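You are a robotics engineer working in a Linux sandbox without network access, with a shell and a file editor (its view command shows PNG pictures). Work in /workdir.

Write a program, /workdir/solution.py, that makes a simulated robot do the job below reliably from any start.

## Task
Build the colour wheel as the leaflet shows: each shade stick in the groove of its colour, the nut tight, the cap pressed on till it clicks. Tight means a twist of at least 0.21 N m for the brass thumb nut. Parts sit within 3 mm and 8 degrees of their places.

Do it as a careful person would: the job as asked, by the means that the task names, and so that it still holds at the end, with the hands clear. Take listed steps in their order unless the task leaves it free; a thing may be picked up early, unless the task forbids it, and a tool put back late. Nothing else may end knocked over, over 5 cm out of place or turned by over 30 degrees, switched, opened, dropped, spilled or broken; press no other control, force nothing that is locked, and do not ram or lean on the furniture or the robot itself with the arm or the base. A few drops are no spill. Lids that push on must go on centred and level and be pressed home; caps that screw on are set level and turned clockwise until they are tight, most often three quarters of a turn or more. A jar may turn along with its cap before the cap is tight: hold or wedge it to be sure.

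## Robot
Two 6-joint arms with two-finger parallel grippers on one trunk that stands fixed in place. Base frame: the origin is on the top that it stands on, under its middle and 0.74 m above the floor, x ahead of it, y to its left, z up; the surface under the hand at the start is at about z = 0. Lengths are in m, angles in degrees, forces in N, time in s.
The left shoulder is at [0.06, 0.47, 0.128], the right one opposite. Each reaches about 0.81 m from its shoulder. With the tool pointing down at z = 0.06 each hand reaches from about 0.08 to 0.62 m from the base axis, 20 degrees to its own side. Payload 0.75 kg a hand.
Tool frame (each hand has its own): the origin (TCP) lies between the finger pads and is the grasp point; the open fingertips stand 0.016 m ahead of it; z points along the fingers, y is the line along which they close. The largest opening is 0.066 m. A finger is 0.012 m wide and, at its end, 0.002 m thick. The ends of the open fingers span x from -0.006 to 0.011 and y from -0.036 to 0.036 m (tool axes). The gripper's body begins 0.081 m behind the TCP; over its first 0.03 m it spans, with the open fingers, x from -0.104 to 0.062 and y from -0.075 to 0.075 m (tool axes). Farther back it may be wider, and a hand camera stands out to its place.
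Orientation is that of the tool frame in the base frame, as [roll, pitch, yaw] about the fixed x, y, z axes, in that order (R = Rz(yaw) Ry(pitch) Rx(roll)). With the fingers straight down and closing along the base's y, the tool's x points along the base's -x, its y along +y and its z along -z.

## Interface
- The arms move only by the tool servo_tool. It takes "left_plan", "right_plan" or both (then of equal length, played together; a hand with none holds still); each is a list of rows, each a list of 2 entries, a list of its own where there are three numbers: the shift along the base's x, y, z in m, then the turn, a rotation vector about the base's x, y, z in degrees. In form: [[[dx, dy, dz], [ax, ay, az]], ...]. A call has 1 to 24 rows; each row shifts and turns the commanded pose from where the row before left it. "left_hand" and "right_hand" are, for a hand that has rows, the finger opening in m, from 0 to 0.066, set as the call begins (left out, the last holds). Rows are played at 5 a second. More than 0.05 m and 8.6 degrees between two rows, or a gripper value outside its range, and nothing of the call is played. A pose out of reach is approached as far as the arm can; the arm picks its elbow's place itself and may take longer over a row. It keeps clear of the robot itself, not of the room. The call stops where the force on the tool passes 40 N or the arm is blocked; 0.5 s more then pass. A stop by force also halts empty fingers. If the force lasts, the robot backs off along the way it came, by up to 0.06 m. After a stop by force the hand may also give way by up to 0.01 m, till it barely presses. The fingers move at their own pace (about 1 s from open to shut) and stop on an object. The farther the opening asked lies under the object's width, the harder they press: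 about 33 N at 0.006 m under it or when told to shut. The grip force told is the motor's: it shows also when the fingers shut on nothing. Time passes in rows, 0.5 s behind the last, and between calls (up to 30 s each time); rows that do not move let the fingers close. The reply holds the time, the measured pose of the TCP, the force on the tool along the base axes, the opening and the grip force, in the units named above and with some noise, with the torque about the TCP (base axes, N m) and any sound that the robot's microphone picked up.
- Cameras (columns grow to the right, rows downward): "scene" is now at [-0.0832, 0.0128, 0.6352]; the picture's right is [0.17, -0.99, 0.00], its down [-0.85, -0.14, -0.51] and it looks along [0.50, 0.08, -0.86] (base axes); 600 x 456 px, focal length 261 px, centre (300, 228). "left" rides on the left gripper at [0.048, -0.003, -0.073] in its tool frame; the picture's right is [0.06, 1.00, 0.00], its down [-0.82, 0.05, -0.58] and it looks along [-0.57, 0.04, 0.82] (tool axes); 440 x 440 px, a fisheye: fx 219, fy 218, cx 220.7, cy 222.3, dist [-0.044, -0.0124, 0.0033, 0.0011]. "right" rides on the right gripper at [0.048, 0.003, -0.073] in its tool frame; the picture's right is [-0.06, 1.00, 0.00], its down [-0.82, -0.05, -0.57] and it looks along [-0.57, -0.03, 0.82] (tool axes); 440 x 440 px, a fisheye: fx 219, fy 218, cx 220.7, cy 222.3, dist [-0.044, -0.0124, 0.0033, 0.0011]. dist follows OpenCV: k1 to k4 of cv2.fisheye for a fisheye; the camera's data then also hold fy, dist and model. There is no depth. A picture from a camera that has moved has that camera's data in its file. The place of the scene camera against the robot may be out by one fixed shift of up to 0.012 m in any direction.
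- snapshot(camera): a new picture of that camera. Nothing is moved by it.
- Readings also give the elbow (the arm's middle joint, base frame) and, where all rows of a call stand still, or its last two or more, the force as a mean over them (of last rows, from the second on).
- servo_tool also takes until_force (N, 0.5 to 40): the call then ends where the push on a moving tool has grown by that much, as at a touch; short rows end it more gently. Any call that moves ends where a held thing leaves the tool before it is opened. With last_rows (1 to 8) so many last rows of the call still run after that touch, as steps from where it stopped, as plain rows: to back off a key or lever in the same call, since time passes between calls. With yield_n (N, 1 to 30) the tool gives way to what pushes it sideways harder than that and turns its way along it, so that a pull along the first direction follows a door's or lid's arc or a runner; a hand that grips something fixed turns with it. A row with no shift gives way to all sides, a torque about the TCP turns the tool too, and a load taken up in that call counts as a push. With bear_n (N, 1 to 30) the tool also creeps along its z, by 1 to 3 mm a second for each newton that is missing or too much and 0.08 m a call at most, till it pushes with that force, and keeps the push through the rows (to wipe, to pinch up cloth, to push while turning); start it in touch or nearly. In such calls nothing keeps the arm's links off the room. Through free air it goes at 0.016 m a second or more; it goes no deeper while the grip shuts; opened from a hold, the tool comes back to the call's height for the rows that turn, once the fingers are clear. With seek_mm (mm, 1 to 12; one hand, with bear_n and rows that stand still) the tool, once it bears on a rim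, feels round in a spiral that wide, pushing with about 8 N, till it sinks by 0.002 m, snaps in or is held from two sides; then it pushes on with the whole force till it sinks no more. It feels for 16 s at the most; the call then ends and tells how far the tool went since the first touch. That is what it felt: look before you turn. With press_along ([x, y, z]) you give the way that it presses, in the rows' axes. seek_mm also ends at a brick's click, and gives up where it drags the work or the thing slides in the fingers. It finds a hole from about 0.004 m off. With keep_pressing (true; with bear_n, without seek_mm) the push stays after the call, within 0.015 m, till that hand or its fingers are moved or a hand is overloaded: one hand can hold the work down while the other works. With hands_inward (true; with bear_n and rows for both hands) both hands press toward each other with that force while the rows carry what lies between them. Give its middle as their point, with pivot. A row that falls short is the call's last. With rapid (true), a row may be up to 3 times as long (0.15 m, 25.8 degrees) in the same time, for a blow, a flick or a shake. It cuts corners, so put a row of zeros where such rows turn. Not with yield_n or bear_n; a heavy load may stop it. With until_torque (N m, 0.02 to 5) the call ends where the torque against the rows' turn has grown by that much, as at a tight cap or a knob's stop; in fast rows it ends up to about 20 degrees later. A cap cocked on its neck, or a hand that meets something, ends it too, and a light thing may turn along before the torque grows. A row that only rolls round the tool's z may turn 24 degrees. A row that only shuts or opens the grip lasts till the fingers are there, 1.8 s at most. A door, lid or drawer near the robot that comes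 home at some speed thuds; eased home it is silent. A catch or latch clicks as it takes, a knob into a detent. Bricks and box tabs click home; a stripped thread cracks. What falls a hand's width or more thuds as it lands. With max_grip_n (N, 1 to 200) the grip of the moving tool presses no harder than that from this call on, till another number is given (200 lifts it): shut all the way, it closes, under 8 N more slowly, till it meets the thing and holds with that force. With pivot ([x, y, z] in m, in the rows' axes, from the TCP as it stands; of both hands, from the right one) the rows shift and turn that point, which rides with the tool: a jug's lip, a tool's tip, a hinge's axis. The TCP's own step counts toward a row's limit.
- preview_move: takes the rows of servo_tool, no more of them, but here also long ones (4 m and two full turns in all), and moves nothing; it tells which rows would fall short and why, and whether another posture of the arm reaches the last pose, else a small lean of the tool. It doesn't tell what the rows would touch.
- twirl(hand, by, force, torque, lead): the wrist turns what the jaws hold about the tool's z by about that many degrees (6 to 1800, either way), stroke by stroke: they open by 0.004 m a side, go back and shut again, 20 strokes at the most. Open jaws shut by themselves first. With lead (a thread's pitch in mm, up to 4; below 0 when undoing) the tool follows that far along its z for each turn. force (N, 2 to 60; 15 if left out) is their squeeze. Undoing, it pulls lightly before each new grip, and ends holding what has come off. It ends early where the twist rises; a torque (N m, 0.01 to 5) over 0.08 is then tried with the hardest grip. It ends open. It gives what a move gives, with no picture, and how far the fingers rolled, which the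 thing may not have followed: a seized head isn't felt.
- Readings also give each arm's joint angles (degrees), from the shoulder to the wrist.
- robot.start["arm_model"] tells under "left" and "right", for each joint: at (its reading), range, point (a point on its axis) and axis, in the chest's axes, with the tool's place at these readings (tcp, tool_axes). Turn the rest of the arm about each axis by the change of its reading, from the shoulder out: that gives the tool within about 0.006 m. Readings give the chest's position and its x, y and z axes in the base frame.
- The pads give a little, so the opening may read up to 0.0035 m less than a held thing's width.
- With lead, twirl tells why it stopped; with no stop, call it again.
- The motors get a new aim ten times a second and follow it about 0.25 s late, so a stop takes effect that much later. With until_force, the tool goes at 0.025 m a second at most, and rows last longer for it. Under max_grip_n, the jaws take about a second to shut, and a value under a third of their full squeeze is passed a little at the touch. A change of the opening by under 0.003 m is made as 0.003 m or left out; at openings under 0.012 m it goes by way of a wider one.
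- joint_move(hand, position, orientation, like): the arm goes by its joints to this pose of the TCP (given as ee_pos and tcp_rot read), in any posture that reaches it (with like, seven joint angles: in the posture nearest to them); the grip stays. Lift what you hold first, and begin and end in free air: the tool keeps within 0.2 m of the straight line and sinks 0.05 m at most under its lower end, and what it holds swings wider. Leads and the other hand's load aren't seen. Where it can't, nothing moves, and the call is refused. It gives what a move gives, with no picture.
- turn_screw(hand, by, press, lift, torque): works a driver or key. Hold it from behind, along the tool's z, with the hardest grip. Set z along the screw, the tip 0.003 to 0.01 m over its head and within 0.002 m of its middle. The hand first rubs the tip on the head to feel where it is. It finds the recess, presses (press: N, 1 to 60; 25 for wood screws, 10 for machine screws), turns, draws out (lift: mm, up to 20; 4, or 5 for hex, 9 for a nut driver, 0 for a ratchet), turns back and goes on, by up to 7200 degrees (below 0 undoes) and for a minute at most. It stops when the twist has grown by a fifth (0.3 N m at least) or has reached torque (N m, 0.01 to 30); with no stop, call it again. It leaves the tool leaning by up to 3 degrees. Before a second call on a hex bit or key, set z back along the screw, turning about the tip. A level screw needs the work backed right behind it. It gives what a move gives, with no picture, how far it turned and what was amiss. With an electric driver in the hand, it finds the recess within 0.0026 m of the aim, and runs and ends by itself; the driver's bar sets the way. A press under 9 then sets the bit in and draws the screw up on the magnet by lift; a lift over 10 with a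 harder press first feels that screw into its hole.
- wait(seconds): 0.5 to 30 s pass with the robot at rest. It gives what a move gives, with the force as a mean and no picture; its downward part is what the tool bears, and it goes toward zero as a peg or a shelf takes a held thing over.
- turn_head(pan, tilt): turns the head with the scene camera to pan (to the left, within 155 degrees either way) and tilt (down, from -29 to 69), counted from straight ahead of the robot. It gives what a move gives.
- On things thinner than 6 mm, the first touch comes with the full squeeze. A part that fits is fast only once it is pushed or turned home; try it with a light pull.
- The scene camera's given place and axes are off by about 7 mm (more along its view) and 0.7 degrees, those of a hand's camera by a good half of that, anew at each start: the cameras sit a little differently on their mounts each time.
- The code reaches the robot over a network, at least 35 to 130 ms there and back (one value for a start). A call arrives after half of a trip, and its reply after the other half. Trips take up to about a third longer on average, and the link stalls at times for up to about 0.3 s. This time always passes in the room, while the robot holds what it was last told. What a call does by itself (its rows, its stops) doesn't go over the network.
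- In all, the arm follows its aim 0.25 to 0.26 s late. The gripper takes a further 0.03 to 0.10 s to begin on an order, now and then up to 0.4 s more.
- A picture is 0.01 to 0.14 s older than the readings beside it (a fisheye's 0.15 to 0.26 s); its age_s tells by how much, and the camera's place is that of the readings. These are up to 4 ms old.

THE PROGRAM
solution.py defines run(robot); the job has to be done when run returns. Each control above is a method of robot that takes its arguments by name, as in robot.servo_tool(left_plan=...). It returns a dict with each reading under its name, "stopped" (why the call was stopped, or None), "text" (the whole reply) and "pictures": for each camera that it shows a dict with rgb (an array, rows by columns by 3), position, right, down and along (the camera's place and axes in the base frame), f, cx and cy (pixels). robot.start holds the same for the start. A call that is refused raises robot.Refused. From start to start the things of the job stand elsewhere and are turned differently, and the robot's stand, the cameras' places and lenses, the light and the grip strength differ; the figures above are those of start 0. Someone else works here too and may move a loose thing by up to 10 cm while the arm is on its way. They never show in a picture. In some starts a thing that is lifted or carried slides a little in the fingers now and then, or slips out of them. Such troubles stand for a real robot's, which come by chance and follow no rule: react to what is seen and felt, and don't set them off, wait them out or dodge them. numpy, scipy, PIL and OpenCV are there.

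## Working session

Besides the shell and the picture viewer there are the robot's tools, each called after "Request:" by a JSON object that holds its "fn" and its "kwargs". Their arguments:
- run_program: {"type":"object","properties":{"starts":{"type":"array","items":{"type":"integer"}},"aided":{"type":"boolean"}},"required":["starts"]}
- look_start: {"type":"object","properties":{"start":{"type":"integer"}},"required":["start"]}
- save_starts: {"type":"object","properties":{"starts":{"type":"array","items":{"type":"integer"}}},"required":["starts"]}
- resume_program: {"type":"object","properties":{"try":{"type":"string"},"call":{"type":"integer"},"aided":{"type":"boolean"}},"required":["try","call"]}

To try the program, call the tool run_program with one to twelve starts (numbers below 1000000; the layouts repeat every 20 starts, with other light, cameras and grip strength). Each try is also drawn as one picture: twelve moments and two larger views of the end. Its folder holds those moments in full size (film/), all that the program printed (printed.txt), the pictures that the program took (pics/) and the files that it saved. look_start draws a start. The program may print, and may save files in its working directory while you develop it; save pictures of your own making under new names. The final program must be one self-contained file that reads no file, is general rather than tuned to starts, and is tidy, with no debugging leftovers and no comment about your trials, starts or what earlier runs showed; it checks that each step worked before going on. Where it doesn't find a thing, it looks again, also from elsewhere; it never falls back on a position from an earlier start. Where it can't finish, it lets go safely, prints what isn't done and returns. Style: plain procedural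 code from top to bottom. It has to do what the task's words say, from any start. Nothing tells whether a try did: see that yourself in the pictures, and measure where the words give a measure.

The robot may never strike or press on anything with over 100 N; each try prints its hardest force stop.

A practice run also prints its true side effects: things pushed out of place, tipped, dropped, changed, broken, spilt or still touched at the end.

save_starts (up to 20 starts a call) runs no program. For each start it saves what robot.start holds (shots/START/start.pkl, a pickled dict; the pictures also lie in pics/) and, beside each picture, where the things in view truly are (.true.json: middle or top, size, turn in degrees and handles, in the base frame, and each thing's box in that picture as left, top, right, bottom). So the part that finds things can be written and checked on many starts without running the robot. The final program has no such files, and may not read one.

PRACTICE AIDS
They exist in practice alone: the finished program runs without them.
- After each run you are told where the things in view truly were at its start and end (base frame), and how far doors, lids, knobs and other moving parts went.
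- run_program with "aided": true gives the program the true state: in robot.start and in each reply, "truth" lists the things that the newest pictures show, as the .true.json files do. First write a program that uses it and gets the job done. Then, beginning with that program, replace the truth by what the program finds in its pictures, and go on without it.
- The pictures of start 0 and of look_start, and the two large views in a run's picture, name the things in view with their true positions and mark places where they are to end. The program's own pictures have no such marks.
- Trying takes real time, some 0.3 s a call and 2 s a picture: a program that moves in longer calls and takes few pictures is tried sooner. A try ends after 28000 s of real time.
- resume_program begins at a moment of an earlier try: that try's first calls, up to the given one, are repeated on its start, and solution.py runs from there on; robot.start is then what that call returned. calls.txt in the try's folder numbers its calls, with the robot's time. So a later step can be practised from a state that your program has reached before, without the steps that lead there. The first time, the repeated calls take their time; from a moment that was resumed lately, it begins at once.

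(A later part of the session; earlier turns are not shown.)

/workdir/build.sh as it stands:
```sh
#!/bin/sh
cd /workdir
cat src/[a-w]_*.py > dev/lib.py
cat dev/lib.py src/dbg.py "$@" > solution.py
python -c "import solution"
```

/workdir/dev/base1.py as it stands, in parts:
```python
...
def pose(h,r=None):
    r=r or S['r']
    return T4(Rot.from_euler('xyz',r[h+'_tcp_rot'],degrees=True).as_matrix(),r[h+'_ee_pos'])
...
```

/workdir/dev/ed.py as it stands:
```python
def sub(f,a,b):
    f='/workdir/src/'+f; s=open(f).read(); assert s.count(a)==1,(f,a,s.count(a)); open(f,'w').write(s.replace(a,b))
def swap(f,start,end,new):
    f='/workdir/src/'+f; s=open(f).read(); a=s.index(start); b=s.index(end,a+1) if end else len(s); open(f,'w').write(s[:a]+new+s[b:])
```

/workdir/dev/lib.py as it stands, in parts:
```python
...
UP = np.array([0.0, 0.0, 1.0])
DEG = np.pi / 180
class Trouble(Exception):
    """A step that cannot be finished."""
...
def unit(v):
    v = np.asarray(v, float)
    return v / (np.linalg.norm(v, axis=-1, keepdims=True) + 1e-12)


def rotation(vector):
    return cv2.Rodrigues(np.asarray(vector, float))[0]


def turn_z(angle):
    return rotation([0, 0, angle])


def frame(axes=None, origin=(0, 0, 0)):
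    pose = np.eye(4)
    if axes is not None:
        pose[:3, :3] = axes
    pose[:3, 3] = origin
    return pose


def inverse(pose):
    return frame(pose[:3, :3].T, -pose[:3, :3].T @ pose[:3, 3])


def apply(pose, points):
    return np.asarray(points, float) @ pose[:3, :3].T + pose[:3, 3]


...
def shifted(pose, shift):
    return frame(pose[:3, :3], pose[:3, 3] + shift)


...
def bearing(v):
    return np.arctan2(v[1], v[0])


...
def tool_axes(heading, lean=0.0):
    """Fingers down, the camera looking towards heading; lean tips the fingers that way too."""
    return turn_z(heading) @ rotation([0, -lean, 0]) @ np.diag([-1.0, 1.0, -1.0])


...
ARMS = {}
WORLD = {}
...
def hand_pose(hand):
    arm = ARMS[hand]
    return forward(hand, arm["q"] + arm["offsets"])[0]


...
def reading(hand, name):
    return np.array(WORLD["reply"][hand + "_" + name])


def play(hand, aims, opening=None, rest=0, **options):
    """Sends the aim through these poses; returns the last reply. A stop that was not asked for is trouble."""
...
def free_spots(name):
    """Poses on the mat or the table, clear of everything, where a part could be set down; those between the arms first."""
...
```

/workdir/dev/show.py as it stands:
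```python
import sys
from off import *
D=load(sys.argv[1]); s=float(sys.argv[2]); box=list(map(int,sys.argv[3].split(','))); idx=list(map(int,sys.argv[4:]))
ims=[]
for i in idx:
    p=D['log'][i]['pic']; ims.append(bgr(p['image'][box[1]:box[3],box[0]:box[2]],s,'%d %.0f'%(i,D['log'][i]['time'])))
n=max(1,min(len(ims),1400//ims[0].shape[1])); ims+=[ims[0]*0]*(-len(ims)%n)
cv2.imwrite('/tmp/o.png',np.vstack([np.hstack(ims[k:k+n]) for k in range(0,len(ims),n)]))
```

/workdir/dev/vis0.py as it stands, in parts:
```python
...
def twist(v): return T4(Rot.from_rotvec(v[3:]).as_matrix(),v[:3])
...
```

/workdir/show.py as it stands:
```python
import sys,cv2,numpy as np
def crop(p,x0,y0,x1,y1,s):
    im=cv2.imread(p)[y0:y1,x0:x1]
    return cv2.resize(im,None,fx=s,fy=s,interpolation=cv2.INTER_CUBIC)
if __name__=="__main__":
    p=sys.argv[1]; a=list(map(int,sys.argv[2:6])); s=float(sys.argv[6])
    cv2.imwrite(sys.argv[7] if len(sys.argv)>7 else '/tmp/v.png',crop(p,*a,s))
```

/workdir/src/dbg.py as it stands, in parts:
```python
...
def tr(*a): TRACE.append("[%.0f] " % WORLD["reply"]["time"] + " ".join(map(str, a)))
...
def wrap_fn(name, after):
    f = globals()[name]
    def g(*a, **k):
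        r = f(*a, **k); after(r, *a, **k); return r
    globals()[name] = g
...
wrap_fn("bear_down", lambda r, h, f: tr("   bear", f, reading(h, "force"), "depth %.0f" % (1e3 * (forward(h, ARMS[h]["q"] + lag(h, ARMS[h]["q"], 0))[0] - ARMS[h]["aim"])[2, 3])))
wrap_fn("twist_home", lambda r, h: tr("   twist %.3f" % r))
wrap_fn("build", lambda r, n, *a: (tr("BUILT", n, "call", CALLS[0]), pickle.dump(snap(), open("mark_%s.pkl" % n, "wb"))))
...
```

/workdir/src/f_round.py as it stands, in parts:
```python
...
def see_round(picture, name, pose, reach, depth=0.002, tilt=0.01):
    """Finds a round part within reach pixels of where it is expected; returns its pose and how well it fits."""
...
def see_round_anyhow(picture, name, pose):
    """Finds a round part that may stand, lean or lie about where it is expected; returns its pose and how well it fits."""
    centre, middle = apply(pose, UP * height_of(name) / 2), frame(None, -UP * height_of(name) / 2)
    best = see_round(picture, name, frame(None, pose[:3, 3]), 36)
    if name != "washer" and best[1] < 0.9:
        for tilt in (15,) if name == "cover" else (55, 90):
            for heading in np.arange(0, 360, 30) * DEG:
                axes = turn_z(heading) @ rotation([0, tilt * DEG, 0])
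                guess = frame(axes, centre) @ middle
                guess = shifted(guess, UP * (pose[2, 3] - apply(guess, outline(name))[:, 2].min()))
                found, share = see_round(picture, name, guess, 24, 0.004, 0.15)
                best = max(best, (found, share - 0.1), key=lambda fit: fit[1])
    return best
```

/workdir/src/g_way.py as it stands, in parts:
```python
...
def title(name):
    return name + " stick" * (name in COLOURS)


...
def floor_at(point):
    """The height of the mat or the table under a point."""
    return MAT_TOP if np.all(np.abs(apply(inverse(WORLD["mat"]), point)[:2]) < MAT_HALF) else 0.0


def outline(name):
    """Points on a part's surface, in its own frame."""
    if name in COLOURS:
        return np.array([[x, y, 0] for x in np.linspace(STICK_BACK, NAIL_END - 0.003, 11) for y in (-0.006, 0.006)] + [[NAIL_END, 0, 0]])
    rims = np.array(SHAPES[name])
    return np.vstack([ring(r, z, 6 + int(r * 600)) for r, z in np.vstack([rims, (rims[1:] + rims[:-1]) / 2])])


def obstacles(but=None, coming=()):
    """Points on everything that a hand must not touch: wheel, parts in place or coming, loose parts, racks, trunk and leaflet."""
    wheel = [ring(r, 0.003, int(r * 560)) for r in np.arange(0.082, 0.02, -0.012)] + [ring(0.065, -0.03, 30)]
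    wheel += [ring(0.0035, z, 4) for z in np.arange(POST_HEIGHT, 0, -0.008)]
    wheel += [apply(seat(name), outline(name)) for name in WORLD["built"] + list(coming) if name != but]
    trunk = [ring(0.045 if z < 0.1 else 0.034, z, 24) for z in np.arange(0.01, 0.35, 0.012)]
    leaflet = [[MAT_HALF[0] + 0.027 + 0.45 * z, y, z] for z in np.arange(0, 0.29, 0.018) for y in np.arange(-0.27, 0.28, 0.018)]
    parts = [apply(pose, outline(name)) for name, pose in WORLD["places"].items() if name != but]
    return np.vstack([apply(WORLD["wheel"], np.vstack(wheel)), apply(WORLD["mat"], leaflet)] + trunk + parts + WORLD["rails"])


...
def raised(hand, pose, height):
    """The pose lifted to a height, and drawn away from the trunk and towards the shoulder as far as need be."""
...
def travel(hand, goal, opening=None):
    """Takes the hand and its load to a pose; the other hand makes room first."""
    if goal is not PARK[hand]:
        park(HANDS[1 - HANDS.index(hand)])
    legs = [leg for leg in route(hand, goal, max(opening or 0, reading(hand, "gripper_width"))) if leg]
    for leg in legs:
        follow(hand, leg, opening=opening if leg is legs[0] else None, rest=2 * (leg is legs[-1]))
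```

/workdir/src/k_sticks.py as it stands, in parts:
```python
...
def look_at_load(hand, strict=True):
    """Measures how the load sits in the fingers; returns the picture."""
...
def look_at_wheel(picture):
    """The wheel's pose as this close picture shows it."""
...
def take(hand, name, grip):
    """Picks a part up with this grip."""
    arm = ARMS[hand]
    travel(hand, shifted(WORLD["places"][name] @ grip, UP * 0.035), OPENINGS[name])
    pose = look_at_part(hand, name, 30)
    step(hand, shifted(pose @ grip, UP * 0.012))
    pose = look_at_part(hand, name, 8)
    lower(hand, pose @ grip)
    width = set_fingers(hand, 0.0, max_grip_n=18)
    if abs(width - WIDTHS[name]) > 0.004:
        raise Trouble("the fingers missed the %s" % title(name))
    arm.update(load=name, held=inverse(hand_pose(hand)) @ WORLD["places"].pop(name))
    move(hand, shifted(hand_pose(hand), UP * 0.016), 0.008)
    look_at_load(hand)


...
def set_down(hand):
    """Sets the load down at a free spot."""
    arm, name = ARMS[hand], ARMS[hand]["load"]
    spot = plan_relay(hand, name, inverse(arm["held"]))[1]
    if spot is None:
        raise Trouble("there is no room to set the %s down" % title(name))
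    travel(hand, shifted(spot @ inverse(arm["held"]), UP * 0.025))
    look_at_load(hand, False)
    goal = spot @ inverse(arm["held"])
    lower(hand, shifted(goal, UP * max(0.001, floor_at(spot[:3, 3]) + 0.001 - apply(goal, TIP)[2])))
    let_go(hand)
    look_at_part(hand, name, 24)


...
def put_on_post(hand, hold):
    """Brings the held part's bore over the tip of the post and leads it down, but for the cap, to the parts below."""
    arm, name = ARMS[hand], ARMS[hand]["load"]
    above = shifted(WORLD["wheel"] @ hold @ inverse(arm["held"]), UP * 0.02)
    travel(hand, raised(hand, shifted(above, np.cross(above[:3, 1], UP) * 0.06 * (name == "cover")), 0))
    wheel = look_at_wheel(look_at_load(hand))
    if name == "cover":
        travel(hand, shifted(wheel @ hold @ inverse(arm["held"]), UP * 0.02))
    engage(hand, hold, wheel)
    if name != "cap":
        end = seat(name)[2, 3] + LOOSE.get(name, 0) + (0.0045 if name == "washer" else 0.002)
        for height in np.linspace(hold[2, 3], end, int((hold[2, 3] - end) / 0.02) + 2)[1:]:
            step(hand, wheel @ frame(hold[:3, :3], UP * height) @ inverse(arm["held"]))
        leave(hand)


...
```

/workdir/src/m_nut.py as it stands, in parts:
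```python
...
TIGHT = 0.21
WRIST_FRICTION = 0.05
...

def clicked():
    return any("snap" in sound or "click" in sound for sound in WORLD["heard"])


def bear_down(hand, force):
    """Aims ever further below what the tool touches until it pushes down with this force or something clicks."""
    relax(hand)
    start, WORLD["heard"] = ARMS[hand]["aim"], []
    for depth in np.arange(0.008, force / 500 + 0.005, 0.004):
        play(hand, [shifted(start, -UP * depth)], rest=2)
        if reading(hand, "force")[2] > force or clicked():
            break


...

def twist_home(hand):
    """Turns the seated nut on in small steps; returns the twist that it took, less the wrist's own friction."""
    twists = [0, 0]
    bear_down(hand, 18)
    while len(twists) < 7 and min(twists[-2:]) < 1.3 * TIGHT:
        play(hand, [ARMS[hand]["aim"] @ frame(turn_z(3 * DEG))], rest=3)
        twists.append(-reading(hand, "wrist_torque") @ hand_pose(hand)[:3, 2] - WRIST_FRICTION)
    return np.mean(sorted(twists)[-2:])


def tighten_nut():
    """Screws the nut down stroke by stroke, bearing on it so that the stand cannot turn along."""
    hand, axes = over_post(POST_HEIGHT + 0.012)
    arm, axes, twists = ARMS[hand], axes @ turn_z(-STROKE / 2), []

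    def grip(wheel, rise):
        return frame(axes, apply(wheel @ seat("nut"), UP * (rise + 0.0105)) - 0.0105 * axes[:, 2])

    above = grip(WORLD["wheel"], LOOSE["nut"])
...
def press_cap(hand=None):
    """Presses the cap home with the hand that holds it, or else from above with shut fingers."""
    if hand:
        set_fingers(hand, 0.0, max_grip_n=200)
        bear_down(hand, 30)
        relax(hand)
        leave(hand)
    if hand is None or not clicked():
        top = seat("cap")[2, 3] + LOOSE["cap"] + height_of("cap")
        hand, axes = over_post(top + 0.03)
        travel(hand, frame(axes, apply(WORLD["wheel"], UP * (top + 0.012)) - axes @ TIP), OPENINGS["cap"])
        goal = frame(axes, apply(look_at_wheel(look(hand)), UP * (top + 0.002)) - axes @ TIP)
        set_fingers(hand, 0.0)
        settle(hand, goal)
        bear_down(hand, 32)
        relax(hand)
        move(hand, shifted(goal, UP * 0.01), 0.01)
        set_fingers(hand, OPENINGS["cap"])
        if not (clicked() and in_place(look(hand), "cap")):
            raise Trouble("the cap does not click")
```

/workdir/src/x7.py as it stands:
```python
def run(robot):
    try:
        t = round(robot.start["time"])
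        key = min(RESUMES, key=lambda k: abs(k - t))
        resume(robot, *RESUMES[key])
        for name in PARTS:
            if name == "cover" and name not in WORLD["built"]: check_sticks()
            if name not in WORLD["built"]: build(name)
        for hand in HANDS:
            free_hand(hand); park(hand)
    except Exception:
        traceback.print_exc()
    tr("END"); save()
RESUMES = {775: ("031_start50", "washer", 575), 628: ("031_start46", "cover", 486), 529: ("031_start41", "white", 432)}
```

Request:
{"fn": "resume_program", "kwargs": {"try": "031_start50", "call": 575}}

```text
start 50: the program ran to its end; ended at 1102 s after 200 calls; force stops 0; side effects: none; picture: runs/033_start50/film.png
truly, at the start (base frame, m): wheel stand middle [0.267, -0.024, 0.071], turned 158.0 degrees; red shade stick middle [0.387, 0.2, 0.019], turned 90.0 degrees; orange shade stick middle [0.431, -0.279, 0.019], turned -90.0 degrees; yellow shade stick middle [0.255, 0.2, 0.019], turned 90.0 degrees; green shade stick middle [0.299, -0.279, 0.019], turned -90.0 degrees; teal shade stick middle [0.475, 0.2, 0.019], turned 90.0 degrees; blue shade stick middle [0.343, -0.279, 0.019], turned -90.0 degrees; purple shade stick middle [0.299, 0.2, 0.019], turned 90.0 degrees; pink shade stick middle [0.475, -0.279, 0.019], turned -90.0 degrees; brown shade stick middle [0.255, -0.279, 0.019], turned -90.0 degrees; black shade stick middle [0.431, 0.2, 0.019], turned 90.0 degrees; grey shade stick middle [0.387, -0.279, 0.019], turned -90.0 degrees; white shade stick middle [0.343, 0.2, 0.019], turned 90.0 degrees; black wheel cover middle [0.435, 0.095, 0.019], turned -90.0 degrees; pink grip sleeve middle [0.472, 0.024, 0.026], turned 103.0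 degrees; wide washer middle [0.365, -0.19, 0.017], turned -90.0 degrees
truly, at the end (base frame, m): wheel stand middle [0.268, -0.017, 0.071], turned 149.0 degrees; red shade stick middle [0.233, -0.074, 0.048], turned -121.0 degrees; orange shade stick middle [0.21, -0.049, 0.048], turned -151.0 degrees; yellow shade stick middle [0.201, -0.016, 0.048], turned 180.0 degrees; green shade stick middle [0.211, 0.017, 0.048], turned 149.0 degrees; teal shade stick middle [0.235, 0.041, 0.048], turned 120.0 degrees; blue shade stick middle [0.268, 0.049, 0.048], turned 89.0 degrees; purple shade stick middle [0.302, 0.04, 0.048], turned 60.0 degrees; pink shade stick middle [0.325, 0.015, 0.048], turned 29.0 degrees; brown shade stick middle [0.334, -0.018, 0.048], turned -1.0 degrees; black shade stick middle [0.324, -0.051, 0.048], turned -31.0 degrees; grey shade stick middle [0.3, -0.075, 0.048], turned -61.0 degrees; white shade stick middle [0.266, -0.083, 0.048], turned -91.0 degrees; black wheel cover middle [0.267, -0.017, 0.059], turned -122.0 degrees; pink grip sleeve middle [0.268, -0.017, 0.088], turned 73.0 degrees; wide washer middle [0.267, -0.017, 0.107], turned -32.0 degrees
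[1054] The nut took a twist of 0.26 N m.
```

```bash
cd /workdir; sed -n '44,400p' runs/033_start50/trace.txt | grep -v "^\[[0-9]*\] look\|see nut" | cut -c1-150 | awk '!(/wheel \[/ && last==$0){print} /wheel \[/{last=$0}'
```

```text
[816]    wheel [ 0.9 -0.3 -0.2] [-0.2  0.1  0. ] 109
[818]    step err [ 0.1 -0.2 -0.3] [-0.1  0.1 -0.2] F [1.2 2.1 4.5]
[820]    fingers 0.0 0.0289 33.7
[825]    bear 15 [ 3.9  7.2 16.6] depth 16
[838]    fingers 0.044 0.0438 0.0
[847]    wheel [ 0.3 -0.3 -0.3] [-0.4 -0.  -0.1] 107
[847]    misplaced nut [0.45 6.98 1.06 0.  ]
[850]    step err [-0.2 -0.6 -0.1] [-0.1  0.3  0. ] F [ -6.8 -13.2  -4.2]
[852]    fingers 0.0 0.0276 33.0
[855]    bear 15 [ 3.2  7.6 15.2] depth 12
[867]    fingers 0.044 0.0438 0.1
[876]    wheel [-1.3 -2.5 -5.5] [-0.1  0.3  0.8] 34
[876]    wheel [-3.4 -1.3 -0.4] [-0.3  0.2 -6.4] 105
[876]    misplaced nut [0.6  6.26 1.16 0.  ]
[876]    wheel [ 0.  -0.  -0.4] [-0.3  0.2 -0. ] 105
[878]    step err [ 0.7 -0.2  0.1] [-0.1  0.  -0.1] F [ -6.7 -12.5  -4. ]
[881]    fingers 0.0 0.0287 33.6
[885]    bear 15 [ 3.5  6.  15.5] depth 16
[897]    fingers 0.044 0.0439 0.0
[906]    wheel [-0.4 -0.2 -0.4] [-0.2  0.  -0.1] 109
[906]    misplaced nut [0.61 4.57 1.49 0.  ]
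[908]    step err [-0.1 -0.2  0.5] [ 0.   0.2 -0.1] F [ -5.5 -10.6  -3. ]
[910]    fingers 0.0 0.0287 32.9
[915]    bear 15 [ 5.3 10.2 15.4] depth 15
[926]    fingers 0.044 0.0439 0.1
[934]    wheel [-0.4 -0.3 -0. ] [-0.2  0.  -0.2] 104
[934]    misplaced nut [0.58 3.22 1.21 0.  ]
[937]    step err [-0.3  0.3 -0.1] [ 0.  -0.  -0.1] F [-4.2 -8.2 -1.3]
[939]    fingers 0.0 0.0289 32.9
[943]    bear 15 [ 2.2  6.5 16.9] depth 16
[954]    fingers 0.044 0.0439 0.0
[962]    wheel [-0.8 -0.2 -0.4] [-0.3 -0.1 -0.3] 109
[962]    misplaced nut [0.33 2.79 0.57 0.  ]
[965]    step err [ 0.2 -0.1 -0.1] [-0.1 -0.   0. ] F [ -6.7 -14.9  -3.9]
[967]    fingers 0.0 0.0289 32.4
[971]    bear 15 [ 3.4  5.7 15.8] depth 15
[982]    fingers 0.044 0.0445 0.0
[990]    wheel [-1.  -0.1 -0.3] [-0.4 -0.1 -0.3] 110
[990]    misplaced nut [0.27 1.85 0.41 0.  ]
[993]    step err [ 0.2 -0.5  0.2] [-0.1 -0.   0. ] F [ -7.5 -13.   -4. ]
[995]    fingers 0.0 0.0289 33.2
[999]    bear 15 [ 2.2  4.1 17.3] depth 16
[1011]    fingers 0.044 0.0439 0.1
[1020]    wheel [-2.  -1.1 -0.3] [-0.2 -0.1 -1.9] 106
[1020]    wheel [-2.  -1.1 -0.3] [-0.3 -0.  -2. ] 106
[1020]    misplaced nut [0.17 1.03 0.68 0.  ]
[1020]    wheel [-2.  -1.1 -0.3] [-0.2 -0.1 -1.9] 106
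[1020]    wheel [-2.  -1.1 -0.3] [-0.3 -0.  -2. ] 106
[1022]    step err [-0.5  0.2 -0.1] [-0.1  0.1  0. ] F [ -5.9 -13.1  -2.6]
[1025]    fingers 0.0 0.0285 32.6
[1029]    bear 15 [ 4.   8.6 16.2] depth 15
[1033]    ! stopped in row 9 (right hand): the torque grew by the amount asked; the commanded pose is now the measured one ['stopped in row 9 (right h
[1039]    bear 18 [ 2.7  2.5 19.8] depth 19
[1046]    twist 0.264
[1048]    fingers 0.044 0.0441 0.0
[1052]    wheel [-2.5 -1.4 -0.3] [-0.2 -0.  -2.3] 109
[1052]    wheel [-2.4 -1.3 -0.3] [-0.4  0.1 -2.4] 110
[1052]    misplaced nut [0.66 0.52 0.78 0.  ]
[1054] PRINT The nut took a twist of 0.26 N m.
[1054] BUILT nut call 735
[1060]   travel right [ 163.7 -188.7   63.5] [-180.     0.  -109.4] err [ 0.3  0.8 -0.8] [-0. -0.  0.] F [1.8 0.2 4.4]
[1060]    anyhow cap [ 156.8 -209.4    0.4] [-0.1  0.  -0. ] 1.0 True
[1060]   INSPECT cap [ 152.5 -208.5    0. ] [0. 0. 0.] True
[1060] PLAN cap 0.1 0.0 right [ 0.5  1.9 18.2] [ 180.    0. -105.]
[1063]   travel right [ 157.4 -207.5   53.6] [ 180.    0. -105.] err [ 0.1  0.7 -0.6] [-0.2  0.1  0.2] F [ 2.8 10.1 -0.4]
[1063]    see cap [-0.2 -1.   1.6] [ 0.  -0.1 -0. ] at [ 156.6 -210.4    2. ] [ 0.  -0.1 -0. ] share 0.96
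[1065]    step err [ 0.  -0.3 -0.3] [-0.   0.   0.1] F [1.5 1.4 5.7]
[1065]    see cap [-0.1  0.2 -0.8] [0.1 0.  0. ] at [ 156.5 -210.2    1.2] [ 0.1  0.  -0. ] share 0.92
[1067]    step err [-0.2 -0.4 -0.5] [-0.1  0.1  0.1] F [0.3 1.9 4.3]
[1069]    fingers 0.0 0.0173 15.6
[1071]    see cap [ 0.   0.1 -0.1] [ 0.5 -0.7 -0. ] at [ 157.1 -209.9   17.4] [ 0.4 -0.6 -0.1] share 0.82
[1071]    held [ 1.9  0.2 18.3] [-179.4    0.6 -104.8] in seat [ 219.8    3.8 -109.6] [  0.4  -0.7 120.6]
[1077]   travel right [267.2 -17.1 167.9] [ 179.5   -0.7 -105.6] err [ 0.2  0.2 -1.3] [ 0.4 -0.1  0.2] F [ -8.  -16.3  -6.3]
[1077]    see cap [-0.  -0.2  0.6] [ 0.1 -0.7 -0. ] at [266.  -19.6 151.6] [-0.2 -0.5 -0.9] share 0.89
[1077]    held [ 2.2  0.1 17.7] [-179.2    1.3 -104.8] in seat [ 0.6 -0.  24.5] [ -0.3  -0.5 119.9]
[1077]    wheel [-0.8 -0.  -0.6] [-0.   0.1 -0. ] 87
[1077]    see cap [-0.  0.  0.] [ 0.1 -0.2 -0. ] at [265.9 -19.6 151.6] [-0.1 -0.7 -0.9] share 0.82
[1077]    held [ 2.2  0.2 17.7] [-179.2    1.5 -104.8] in seat [ 0.6 -0.1 24.5] [ -0.2  -0.7 119.9]
[1080]    step err [0.4 0.  1.6] [ 0.1 -0.2 -0. ] F [1.8 4.6 4.7]
[1082]    step err [-0.4  0.3 -2.7] [-0.1  0.1  0. ] F [-0.6 -2.9 -7.2]
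[1084]    step err [-0.2  0.4  1.2] [ 0.1  0.  -0. ] F [2.4 3.1 4.2]
[1084]    see cap [-0.  -0.2  0.5] [ 0.6 -0.1 -0. ] at [266.8 -19.2 136.8] [ 0.6 -0.1 -0.7] share 0.96
[1084]    held [ 2.4  0.1 17.2] [-178.6    1.6 -104.8] in seat [-0.2  0.5  9.7] [  0.6  -0.1 120. ]
[1086]    step err [ 0.2 -0.   0.4] [ 0.3  0.2 -0.1] F [0.6 0.8 5.5]
[1086]    see cap [-0.   0.1 -0. ] [0.4 0.  0. ] at [266.4 -18.6 128.9] [ 0.3 -0.1 -0.6] share 0.96
[1086]    held [ 2.3  0.1 17.2] [-178.1    1.5 -104.8] in seat [-0.5 -0.1  1.8] [  0.2  -0.2 120.1]
[1087]    fingers 0.0 0.0169 32.9
[1093]    ! None ['heard: snap']
[1093]    bear 30 [ 2.   2.9 17.5] depth 19
[1095]    fingers 0.032299999999999995 0.0319 0.1
[1096]    wheel [-1.  -0.1 -0.4] [ 0.1  0.  -0.1] 106
[1096]    see cap [ 0.6  0.5 -0.6] [-0.8  1.9 -0. ] at [266.7 -18.9 128.1] [  -0.8    2.  -120.8] share 0.96
[1096]    misplaced cap [0.75 1.44 2.11 0.  ]
[1096] BUILT cap call 772
[1102]   travel right [ 240. -340.  230.] [180.   0. 180.] err [-0.7  0.7  0.6] [-0.  -0.3  0.2] F [6.5 5.6 2.8]
[1102] END
```

View /workdir/runs/033_start50/film.png

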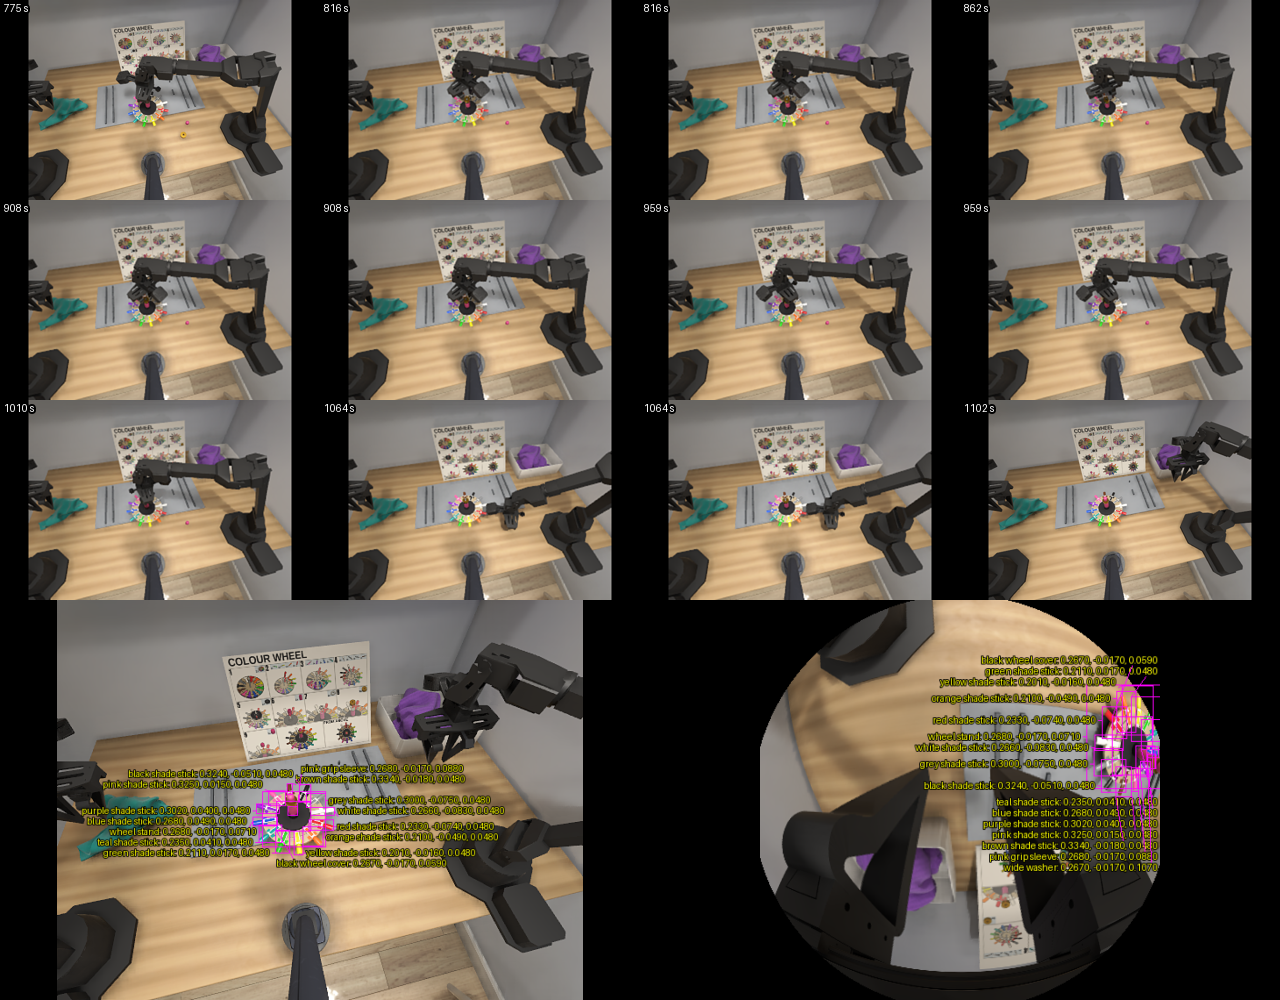

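```bash
cd /workdir/dev; python - <<'E'
from ed import *
swap('m_nut.py','def twist_home','def tighten_nut','''def twist(hand):
    """The torque that the wrist exerts clockwise about the tool, its own friction included."""
    return -reading(hand, "wrist_torque") @ hand_pose(hand)[:3, 2]


def twist_home(hand):
    """Turns the seated nut on in small steps; returns the twist that it took, less the wrist's own friction."""
    twists = [0, 0]
    bear_down(hand, 18)
    while len(twists) < 10 and min(twists[-2:]) < 1.4 * TIGHT and abs(ARMS[hand]["q"][5]) < 166 * DEG:
        play(hand, [ARMS[hand]["aim"] @ frame(turn_z(3 * DEG))], rest=3)
        twists.append(twist(hand) - WRIST_FRICTION)
    return np.mean(sorted(twists)[-2:])


''')
sub('dbg.py','wrap_fn("twist_home"','''wrap_fn("twist", lambda r, h: tr("     torque %.3f q5 %.1f" % (r, ARMS[h]["q"][5] / DEG), reading(h, "gripper_width"), reading(h, "force")))
wrap_fn("play", lambda r, h, *a, **k: "until_torque" in k and twist(h))
wrap_fn("twist_home"''')
E
cd ..; ./build.sh src/x7.py
```

```text
(no output)
```

Request:
{"fn": "resume_program", "kwargs": {"try": "031_start46", "call": 486}}

```text
start 46: the program ran to its end; ended at 685 s after 33 calls; force stops 0; side effects: cw grip is still touched; picture: runs/034_start46/film.png
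truly, at the start (base frame, m): wheel stand middle [0.265, -0.052, 0.071], turned -90.0 degrees; red shade stick middle [0.287, 0.2, 0.019], turned 90.0 degrees; orange shade stick middle [0.331, -0.28, 0.019], turned -90.0 degrees; yellow shade stick middle [0.155, 0.2, 0.019], turned 90.0 degrees; green shade stick middle [0.199, -0.28, 0.019], turned -90.0 degrees; teal shade stick middle [0.375, 0.2, 0.019], turned 90.0 degrees; blue shade stick middle [0.243, -0.28, 0.019], turned -90.0 degrees; purple shade stick middle [0.199, 0.2, 0.019], turned 90.0 degrees; pink shade stick middle [0.375, -0.28, 0.019], turned -90.0 degrees; brown shade stick middle [0.155, -0.28, 0.019], turned -90.0 degrees; black shade stick middle [0.331, 0.2, 0.019], turned 90.0 degrees; grey shade stick middle [0.287, -0.28, 0.019], turned -90.0 degrees; white shade stick middle [0.243, 0.2, 0.019], turned 90.0 degrees; black wheel cover middle [0.335, 0.095, 0.019], turned -90.0 degrees; pink grip sleeve middle [0.421, -0.163, 0.018], turned -38.0 degrees; wide washer middle [0.265, -0.19, 0.017], turned -90.0 degrees
truly, at the end (base frame, m): wheel stand middle [0.265, -0.052, 0.071], turned -90.0 degrees; red shade stick middle [0.331, -0.052, 0.048], turned 0.0 degrees; orange shade stick middle [0.323, -0.085, 0.048], turned -30.0 degrees; yellow shade stick middle [0.298, -0.11, 0.048], turned -60.0 degrees; green shade stick middle [0.265, -0.119, 0.048], turned -90.0 degrees; teal shade stick middle [0.232, -0.109, 0.048], turned -120.0 degrees; blue shade stick middle [0.207, -0.086, 0.048], turned -150.0 degrees; purple shade stick middle [0.199, -0.052, 0.048], turned -180.0 degrees; pink shade stick middle [0.207, -0.019, 0.048], turned 151.0 degrees; brown shade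 stick middle [0.231, 0.005, 0.048], turned 120.0 degrees; black shade stick middle [0.265, 0.015, 0.048], turned 90.0 degrees; grey shade stick middle [0.299, 0.005, 0.048], turned 60.0 degrees; white shade stick middle [0.322, -0.018, 0.048], turned 31.0 degrees; black wheel cover middle [0.264, -0.052, 0.06], turned -121.0 degrees; pink grip sleeve middle [0.264, -0.052, 0.168], turned 127.0 degrees; wide washer middle [0.265, -0.19, 0.017], turned -90.0 degrees
[663] Trouble with the sleeve: the wheel is not where it was.
[667] Trouble with the sleeve: there is no room to set the sleeve down.
[670] Trouble with the sleeve: there is no room to set the sleeve down.
[673] Trouble with the sleeve: there is no room to set the sleeve down.
[676] Trouble with the sleeve: there is no room to set the sleeve down.
[679] Trouble with the sleeve: there is no room to set the sleeve down.
[682] Trouble with the sleeve: there is no room to set the sleeve down.
[685] Trouble with the sleeve: there is no room to set the sleeve down.
Traceback (most recent call last):
  File "solution.py", line 1787, in run
    if name not in WORLD["built"]: build(name)
                                   ~~~~~^^^^^^
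  File "solution.py", line 1712, in g
    r = f(*a, **k); after(r, *a, **k); return r
  File "solution.py", line 1663, in build
    raise Trouble("the %s could not be put in its place" % title(name))
<run_path>.Trouble: the sleeve could not be put in its place
```

```bash
cd /workdir; cut -c1-150 runs/034_start46/trace.txt | head -36; cd dev; python show.py 034_start46 1.05 0,0,440,440 0 1 2 3 4 5
```

```text
[634]   travel left [240. 340. 230.] [180.   0. 180.] err [ 0.4 -0.  -1.1] [ 0.2  0.2 -0.1] F [ 2.6 -2.4 -5.4]
[639]   travel right [ 398.  -151.    78.7] [180.   0. -19.] err [-0.2  0.5 -0.5] [-0.1  0.   0.3] F [-7.9 -9.8 -2.4]
[639] look 0 right call 490
[639]    anyhow sleeve [ 409.1 -163.8    9.7] [ 0.8 58.4  0. ] 0.89 True
[639]   INSPECT sleeve [ 416.5 -160.5    0. ] [0. 0. 0.] True
[639] PLAN sleeve 9.7 0.2 right [-7.9  0.1 20.3] [180.  -60.   -0.5]
[644]   travel right [ 422.2 -164.    62.1] [180.   -1.6  -0.9] err [-0.2 -0.5 -1. ] [-0.1 -0.1  0.3] F [-5.6 -5.5  2.8]
[644] look 1 right call 492
[644]    see sleeve [-0.2 -1.1  0.6] [-0.3 -0.5  0. ] at [ 409.5 -164.9   10.2] [ 0.5 58.   0. ] share 0.84
[646]    step err [-0.1  0.1 -0.4] [-0.1  0.   0. ] F [1.5 0.1 4.5]
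[646] look 2 right call 495
[646]    see sleeve [-0.2 -0.1  0.3] [ 0.2 -0.  -0. ] at [ 409.7 -165.    10.5] [ 0.6 57.9  0. ] share 0.88
[648]    step err [ 0.2 -0.3  0.3] [-0.1  0.1 -0.2] F [0.6 1.1 4.1]
[650]    fingers 0.0 0.0198 15.6
[652] look 3 right call 500
[652]    see sleeve [ 0.5 -0.4 -0.1] [-0.4 -0.   0. ] at [ 410.4 -165.    26.3] [ 0.4 57.7  0.1] share 0.83
[652]    held [-13.2   0.6  16.5] [-179.8  -60.    -0.6] in seat [ 141.4 -111.7  -46.3] [ 0.7 57.7  0.6]
[663]   travel right [275.9 -56.7 170.4] [-179.   -59.9  148.6] err [-0.9  0.7  0.1] [ 0.2  0.2 -0.1] F [1.8 0.8 4.6]
[663] look 4 right call 505
[663]    see sleeve [-0.2 -0.   0.5] [ 0.1 -0.2 -0. ] at [270.6 -53.2 151.1] [  0.3   0.2 149.8] share 0.93
[663]    held [-12.8   0.6  16.1] [-179.7  -59.8   -0.6] in seat [ 1.1 -0.9 78.8] [  0.2   0.1 150.1]
[663]    wheel [ 2.  -0.9 -0.1] [0.1 0.2 0.1] 23
[663]    wheel [ 2.  -2.1  3.1] [-0.1  4.6  0.9] 24
[663]    wheel [  3.9 -13.4  -0.9] [-4.8  1.7 -5.8] 2
[663] PRINT Trouble with the sleeve: the wheel is not where it was.
[667] PRINT Trouble with the sleeve: there is no room to set the sleeve down.
[670] PRINT Trouble with the sleeve: there is no room to set the sleeve down.
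[673] PRINT Trouble with the sleeve: there is no room to set the sleeve down.
[676] PRINT Trouble with the sleeve: there is no room to set the sleeve down.
[679] PRINT Trouble with the sleeve: there is no room to set the sleeve down.
[682] PRINT Trouble with the sleeve: there is no room to set the sleeve down.
[685] PRINT Trouble with the sleeve: there is no room to set the sleeve down.
[685] ENDTraceback (most recent call last):
  File "/workdir/dev/show.py", line 6, in <module>
    p=D['log'][i]['pic']; ims.append(bgr(p['image'][box[1]:box[3],box[0]:box[2]],s,'%d %.0f'%(i,D['log'][i]['time'])))
      ~~~~~~~~^^^
IndexError: list index out of range
```

View /tmp/o.png

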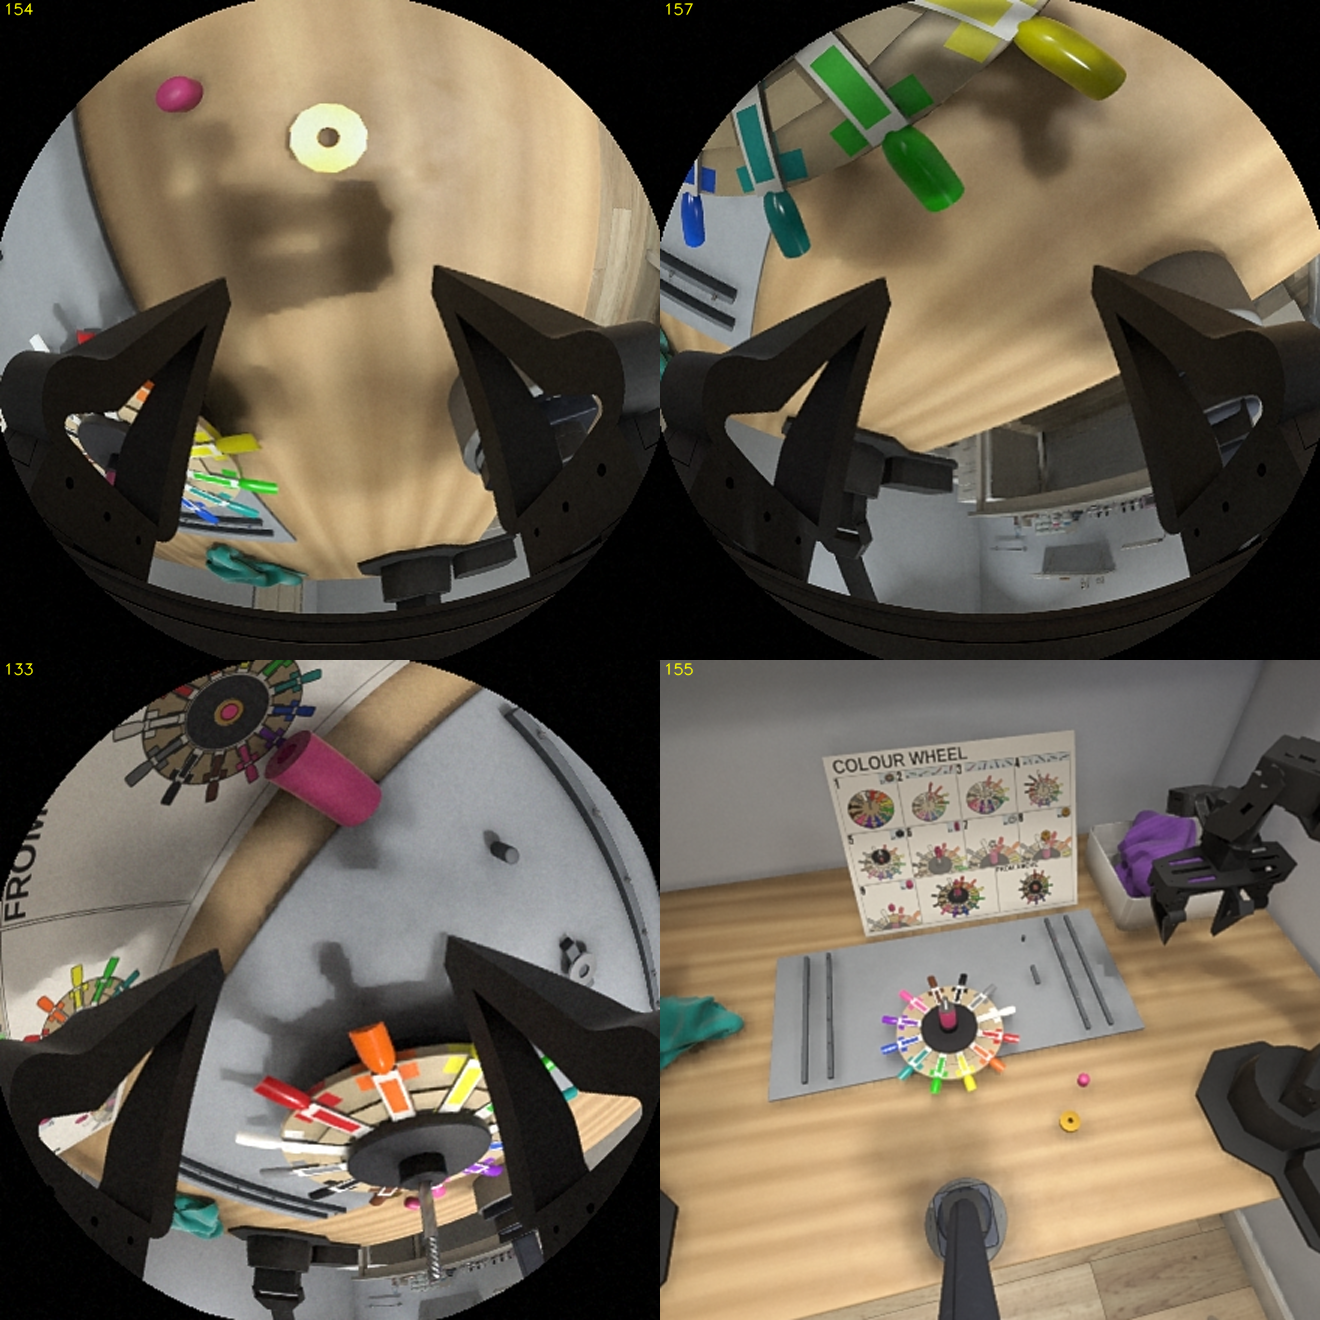

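```bash
cd /workdir/dev; python show.py 034_start46 1.3 0,0,440,440 3 4
```

```text
(no output)
```

View /tmp/o.png

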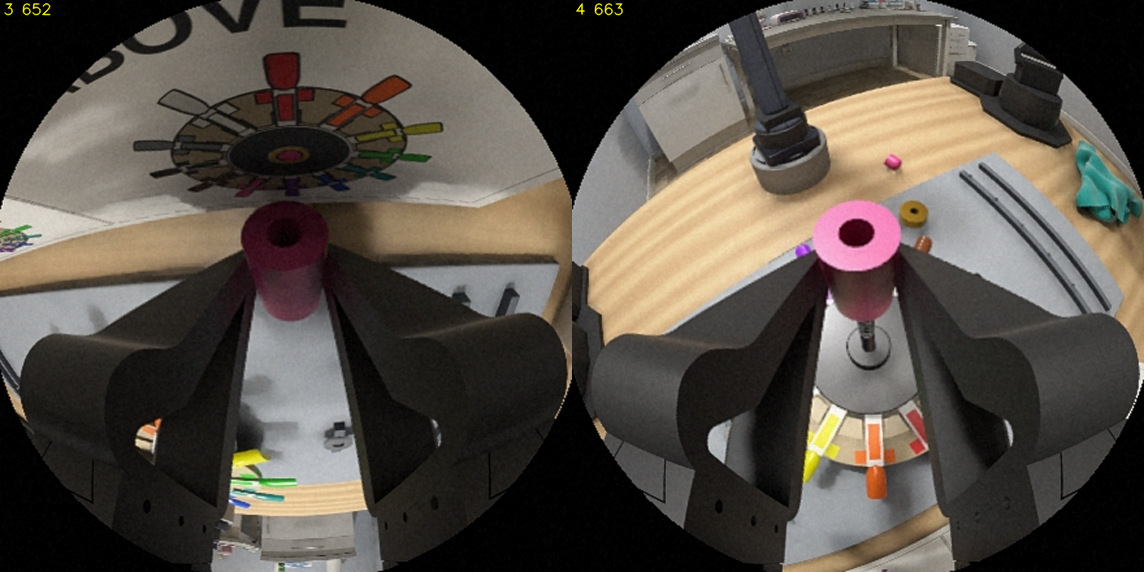

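```bash
cd /workdir/dev; python - <<'E'
from ed import *
sub('k_sticks.py','''    travel(hand, raised(hand, shifted(above, np.cross(above[:3, 1], UP) * 0.06 * (name == "cover")), 0))
    wheel = look_at_wheel(look_at_load(hand))
    if name == "cover":
        travel(hand, shifted(wheel @ hold @ inverse(arm["held"]), UP * 0.02))
''','''    # The wheel is measured from a little aside if the fingers or the load would hide it.
    ahead, sight = unit(np.cross(above[:3, 1], UP)), above[:3, :3] @ [-0.4, 0, 1]
    to_wheel = (WORLD["wheel"] - above @ arm["mount"])[:3, 3]
    aside = max((to_wheel - sight * to_wheel[2] / sight[2]) @ ahead, 0.06 * (name == "cover"))
    travel(hand, raised(hand, shifted(above, ahead * aside), 0))
    wheel = look_at_wheel(look_at_load(hand))
    if aside:
        travel(hand, shifted(wheel @ hold @ inverse(arm["held"]), UP * 0.02))
''')
sub('k_sticks.py','''    if spot is None:
        raise Trouble("there is no room to set the %s down" % title(name))
''','''    if spot is None:
        place = free_spots(name)[0][:3, 3]
        spot = resting(name, frame(tool_axes(bearing(place - arm["shoulder"])) @ arm["held"][:3, :3], place), place[2])
''')
sub('k_sticks.py','''    """Sets the load down at a free spot."""''','''    """Sets the load down at a free spot, upright if its grip allows."""''')
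sub('g_way.py','''def obstacles(''','''def resting(name, pose, floor):
    """The pose moved up or down until the part's lowest point is at this height."""
    return shifted(pose, UP * (floor - apply(pose, outline(name))[:, 2].min()))


def obstacles(''')
sub('f_round.py','''                axes = turn_z(heading) @ rotation([0, tilt * DEG, 0])
                guess = frame(axes, centre) @ middle
                guess = shifted(guess, UP * (pose[2, 3] - apply(guess, outline(name))[:, 2].min()))
''','''                guess = resting(name, frame(turn_z(heading) @ rotation([0, tilt * DEG, 0]), centre) @ middle, floor)
''')
sub('f_round.py','''    best = see_round(picture, name, frame(None, pose[:3, 3]), 36)
''','''    floor = max(apply(pose, outline(name))[:, 2].min(), floor_at(centre))
    best = see_round(picture, name, frame(None, np.r_[centre[:2], floor]), 36)
''')
sub('k_sticks.py','''    arm.update(load=name, held=inverse(hand_pose(hand)) @ WORLD["places"].pop(name))
''','''    arm.update(load=name, held=inverse(hand_pose(hand)) @ WORLD["places"].pop(name))
    WORLD["heard"] = []
''')
sub('m_nut.py','''    start, WORLD["heard"] = ARMS[hand]["aim"], []
''','''    start = ARMS[hand]["aim"]
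''')
sub('m_nut.py','''    if hand is None or not clicked():
''','''    if not clicked():
''')
sub('m_nut.py','''def clicked():
''','''def clicked():
    """Whether anything has clicked since the last part was picked up."""
''')
E
cd ..; ./build.sh src/x7.py
```

```text
(no output)
```

Request:
{"fn": "resume_program", "kwargs": {"try": "031_start46", "call": 486}}

```text
start 46: the program ran to its end; ended at 684 s after 28 calls; force stops 0; side effects: cw grip is still touched; picture: runs/035_start46/film.png
truly, at the start (base frame, m): wheel stand middle [0.265, -0.052, 0.071], turned -90.0 degrees; red shade stick middle [0.287, 0.2, 0.019], turned 90.0 degrees; orange shade stick middle [0.331, -0.28, 0.019], turned -90.0 degrees; yellow shade stick middle [0.155, 0.2, 0.019], turned 90.0 degrees; green shade stick middle [0.199, -0.28, 0.019], turned -90.0 degrees; teal shade stick middle [0.375, 0.2, 0.019], turned 90.0 degrees; blue shade stick middle [0.243, -0.28, 0.019], turned -90.0 degrees; purple shade stick middle [0.199, 0.2, 0.019], turned 90.0 degrees; pink shade stick middle [0.375, -0.28, 0.019], turned -90.0 degrees; brown shade stick middle [0.155, -0.28, 0.019], turned -90.0 degrees; black shade stick middle [0.331, 0.2, 0.019], turned 90.0 degrees; grey shade stick middle [0.287, -0.28, 0.019], turned -90.0 degrees; white shade stick middle [0.243, 0.2, 0.019], turned 90.0 degrees; black wheel cover middle [0.335, 0.095, 0.019], turned -90.0 degrees; pink grip sleeve middle [0.421, -0.163, 0.018], turned -38.0 degrees; wide washer middle [0.265, -0.19, 0.017], turned -90.0 degrees
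truly, at the end (base frame, m): wheel stand middle [0.265, -0.052, 0.071], turned -90.0 degrees; red shade stick middle [0.331, -0.052, 0.048], turned 0.0 degrees; orange shade stick middle [0.323, -0.085, 0.048], turned -30.0 degrees; yellow shade stick middle [0.298, -0.11, 0.048], turned -60.0 degrees; green shade stick middle [0.265, -0.119, 0.048], turned -90.0 degrees; teal shade stick middle [0.232, -0.109, 0.048], turned -120.0 degrees; blue shade stick middle [0.207, -0.086, 0.048], turned -150.0 degrees; purple shade stick middle [0.199, -0.052, 0.048], turned -180.0 degrees; pink shade stick middle [0.207, -0.019, 0.048], turned 151.0 degrees; brown shade stick middle [0.231, 0.005, 0.048], turned 120.0 degrees; black shade stick middle [0.265, 0.015, 0.048], turned 90.0 degrees; grey shade stick middle [0.299, 0.005, 0.048], turned 60.0 degrees; white shade stick middle [0.322, -0.018, 0.048], turned 31.0 degrees; black wheel cover middle [0.264, -0.052, 0.06], turned -121.0 degrees; pink grip sleeve middle [0.422, -0.163, 0.038], turned -37.0 degrees; wide washer middle [0.265, -0.19, 0.017], turned -90.0 degrees
[652] Trouble with the sleeve: the right hand finds no clear way.
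[656] Trouble with the sleeve: the right hand finds no clear way.
[661] Trouble with the sleeve: the right hand finds no clear way.
[666] Trouble with the sleeve: the right hand finds no clear way.
[670] Trouble with the sleeve: the right hand finds no clear way.
[675] Trouble with the sleeve: the right hand finds no clear way.
[680] Trouble with the sleeve: the right hand finds no clear way.
[684] Trouble with the sleeve: the right hand finds no clear way.
Traceback (most recent call last):
  File "solution.py", line 1798, in run
    if name not in WORLD["built"]: build(name)
                                   ~~~~~^^^^^^
  File "solution.py", line 1723, in g
    r = f(*a, **k); after(r, *a, **k); return r
  File "solution.py", line 1674, in build
    raise Trouble("the %s could not be put in its place" % title(name))
<run_path>.Trouble: the sleeve could not be put in its place
```

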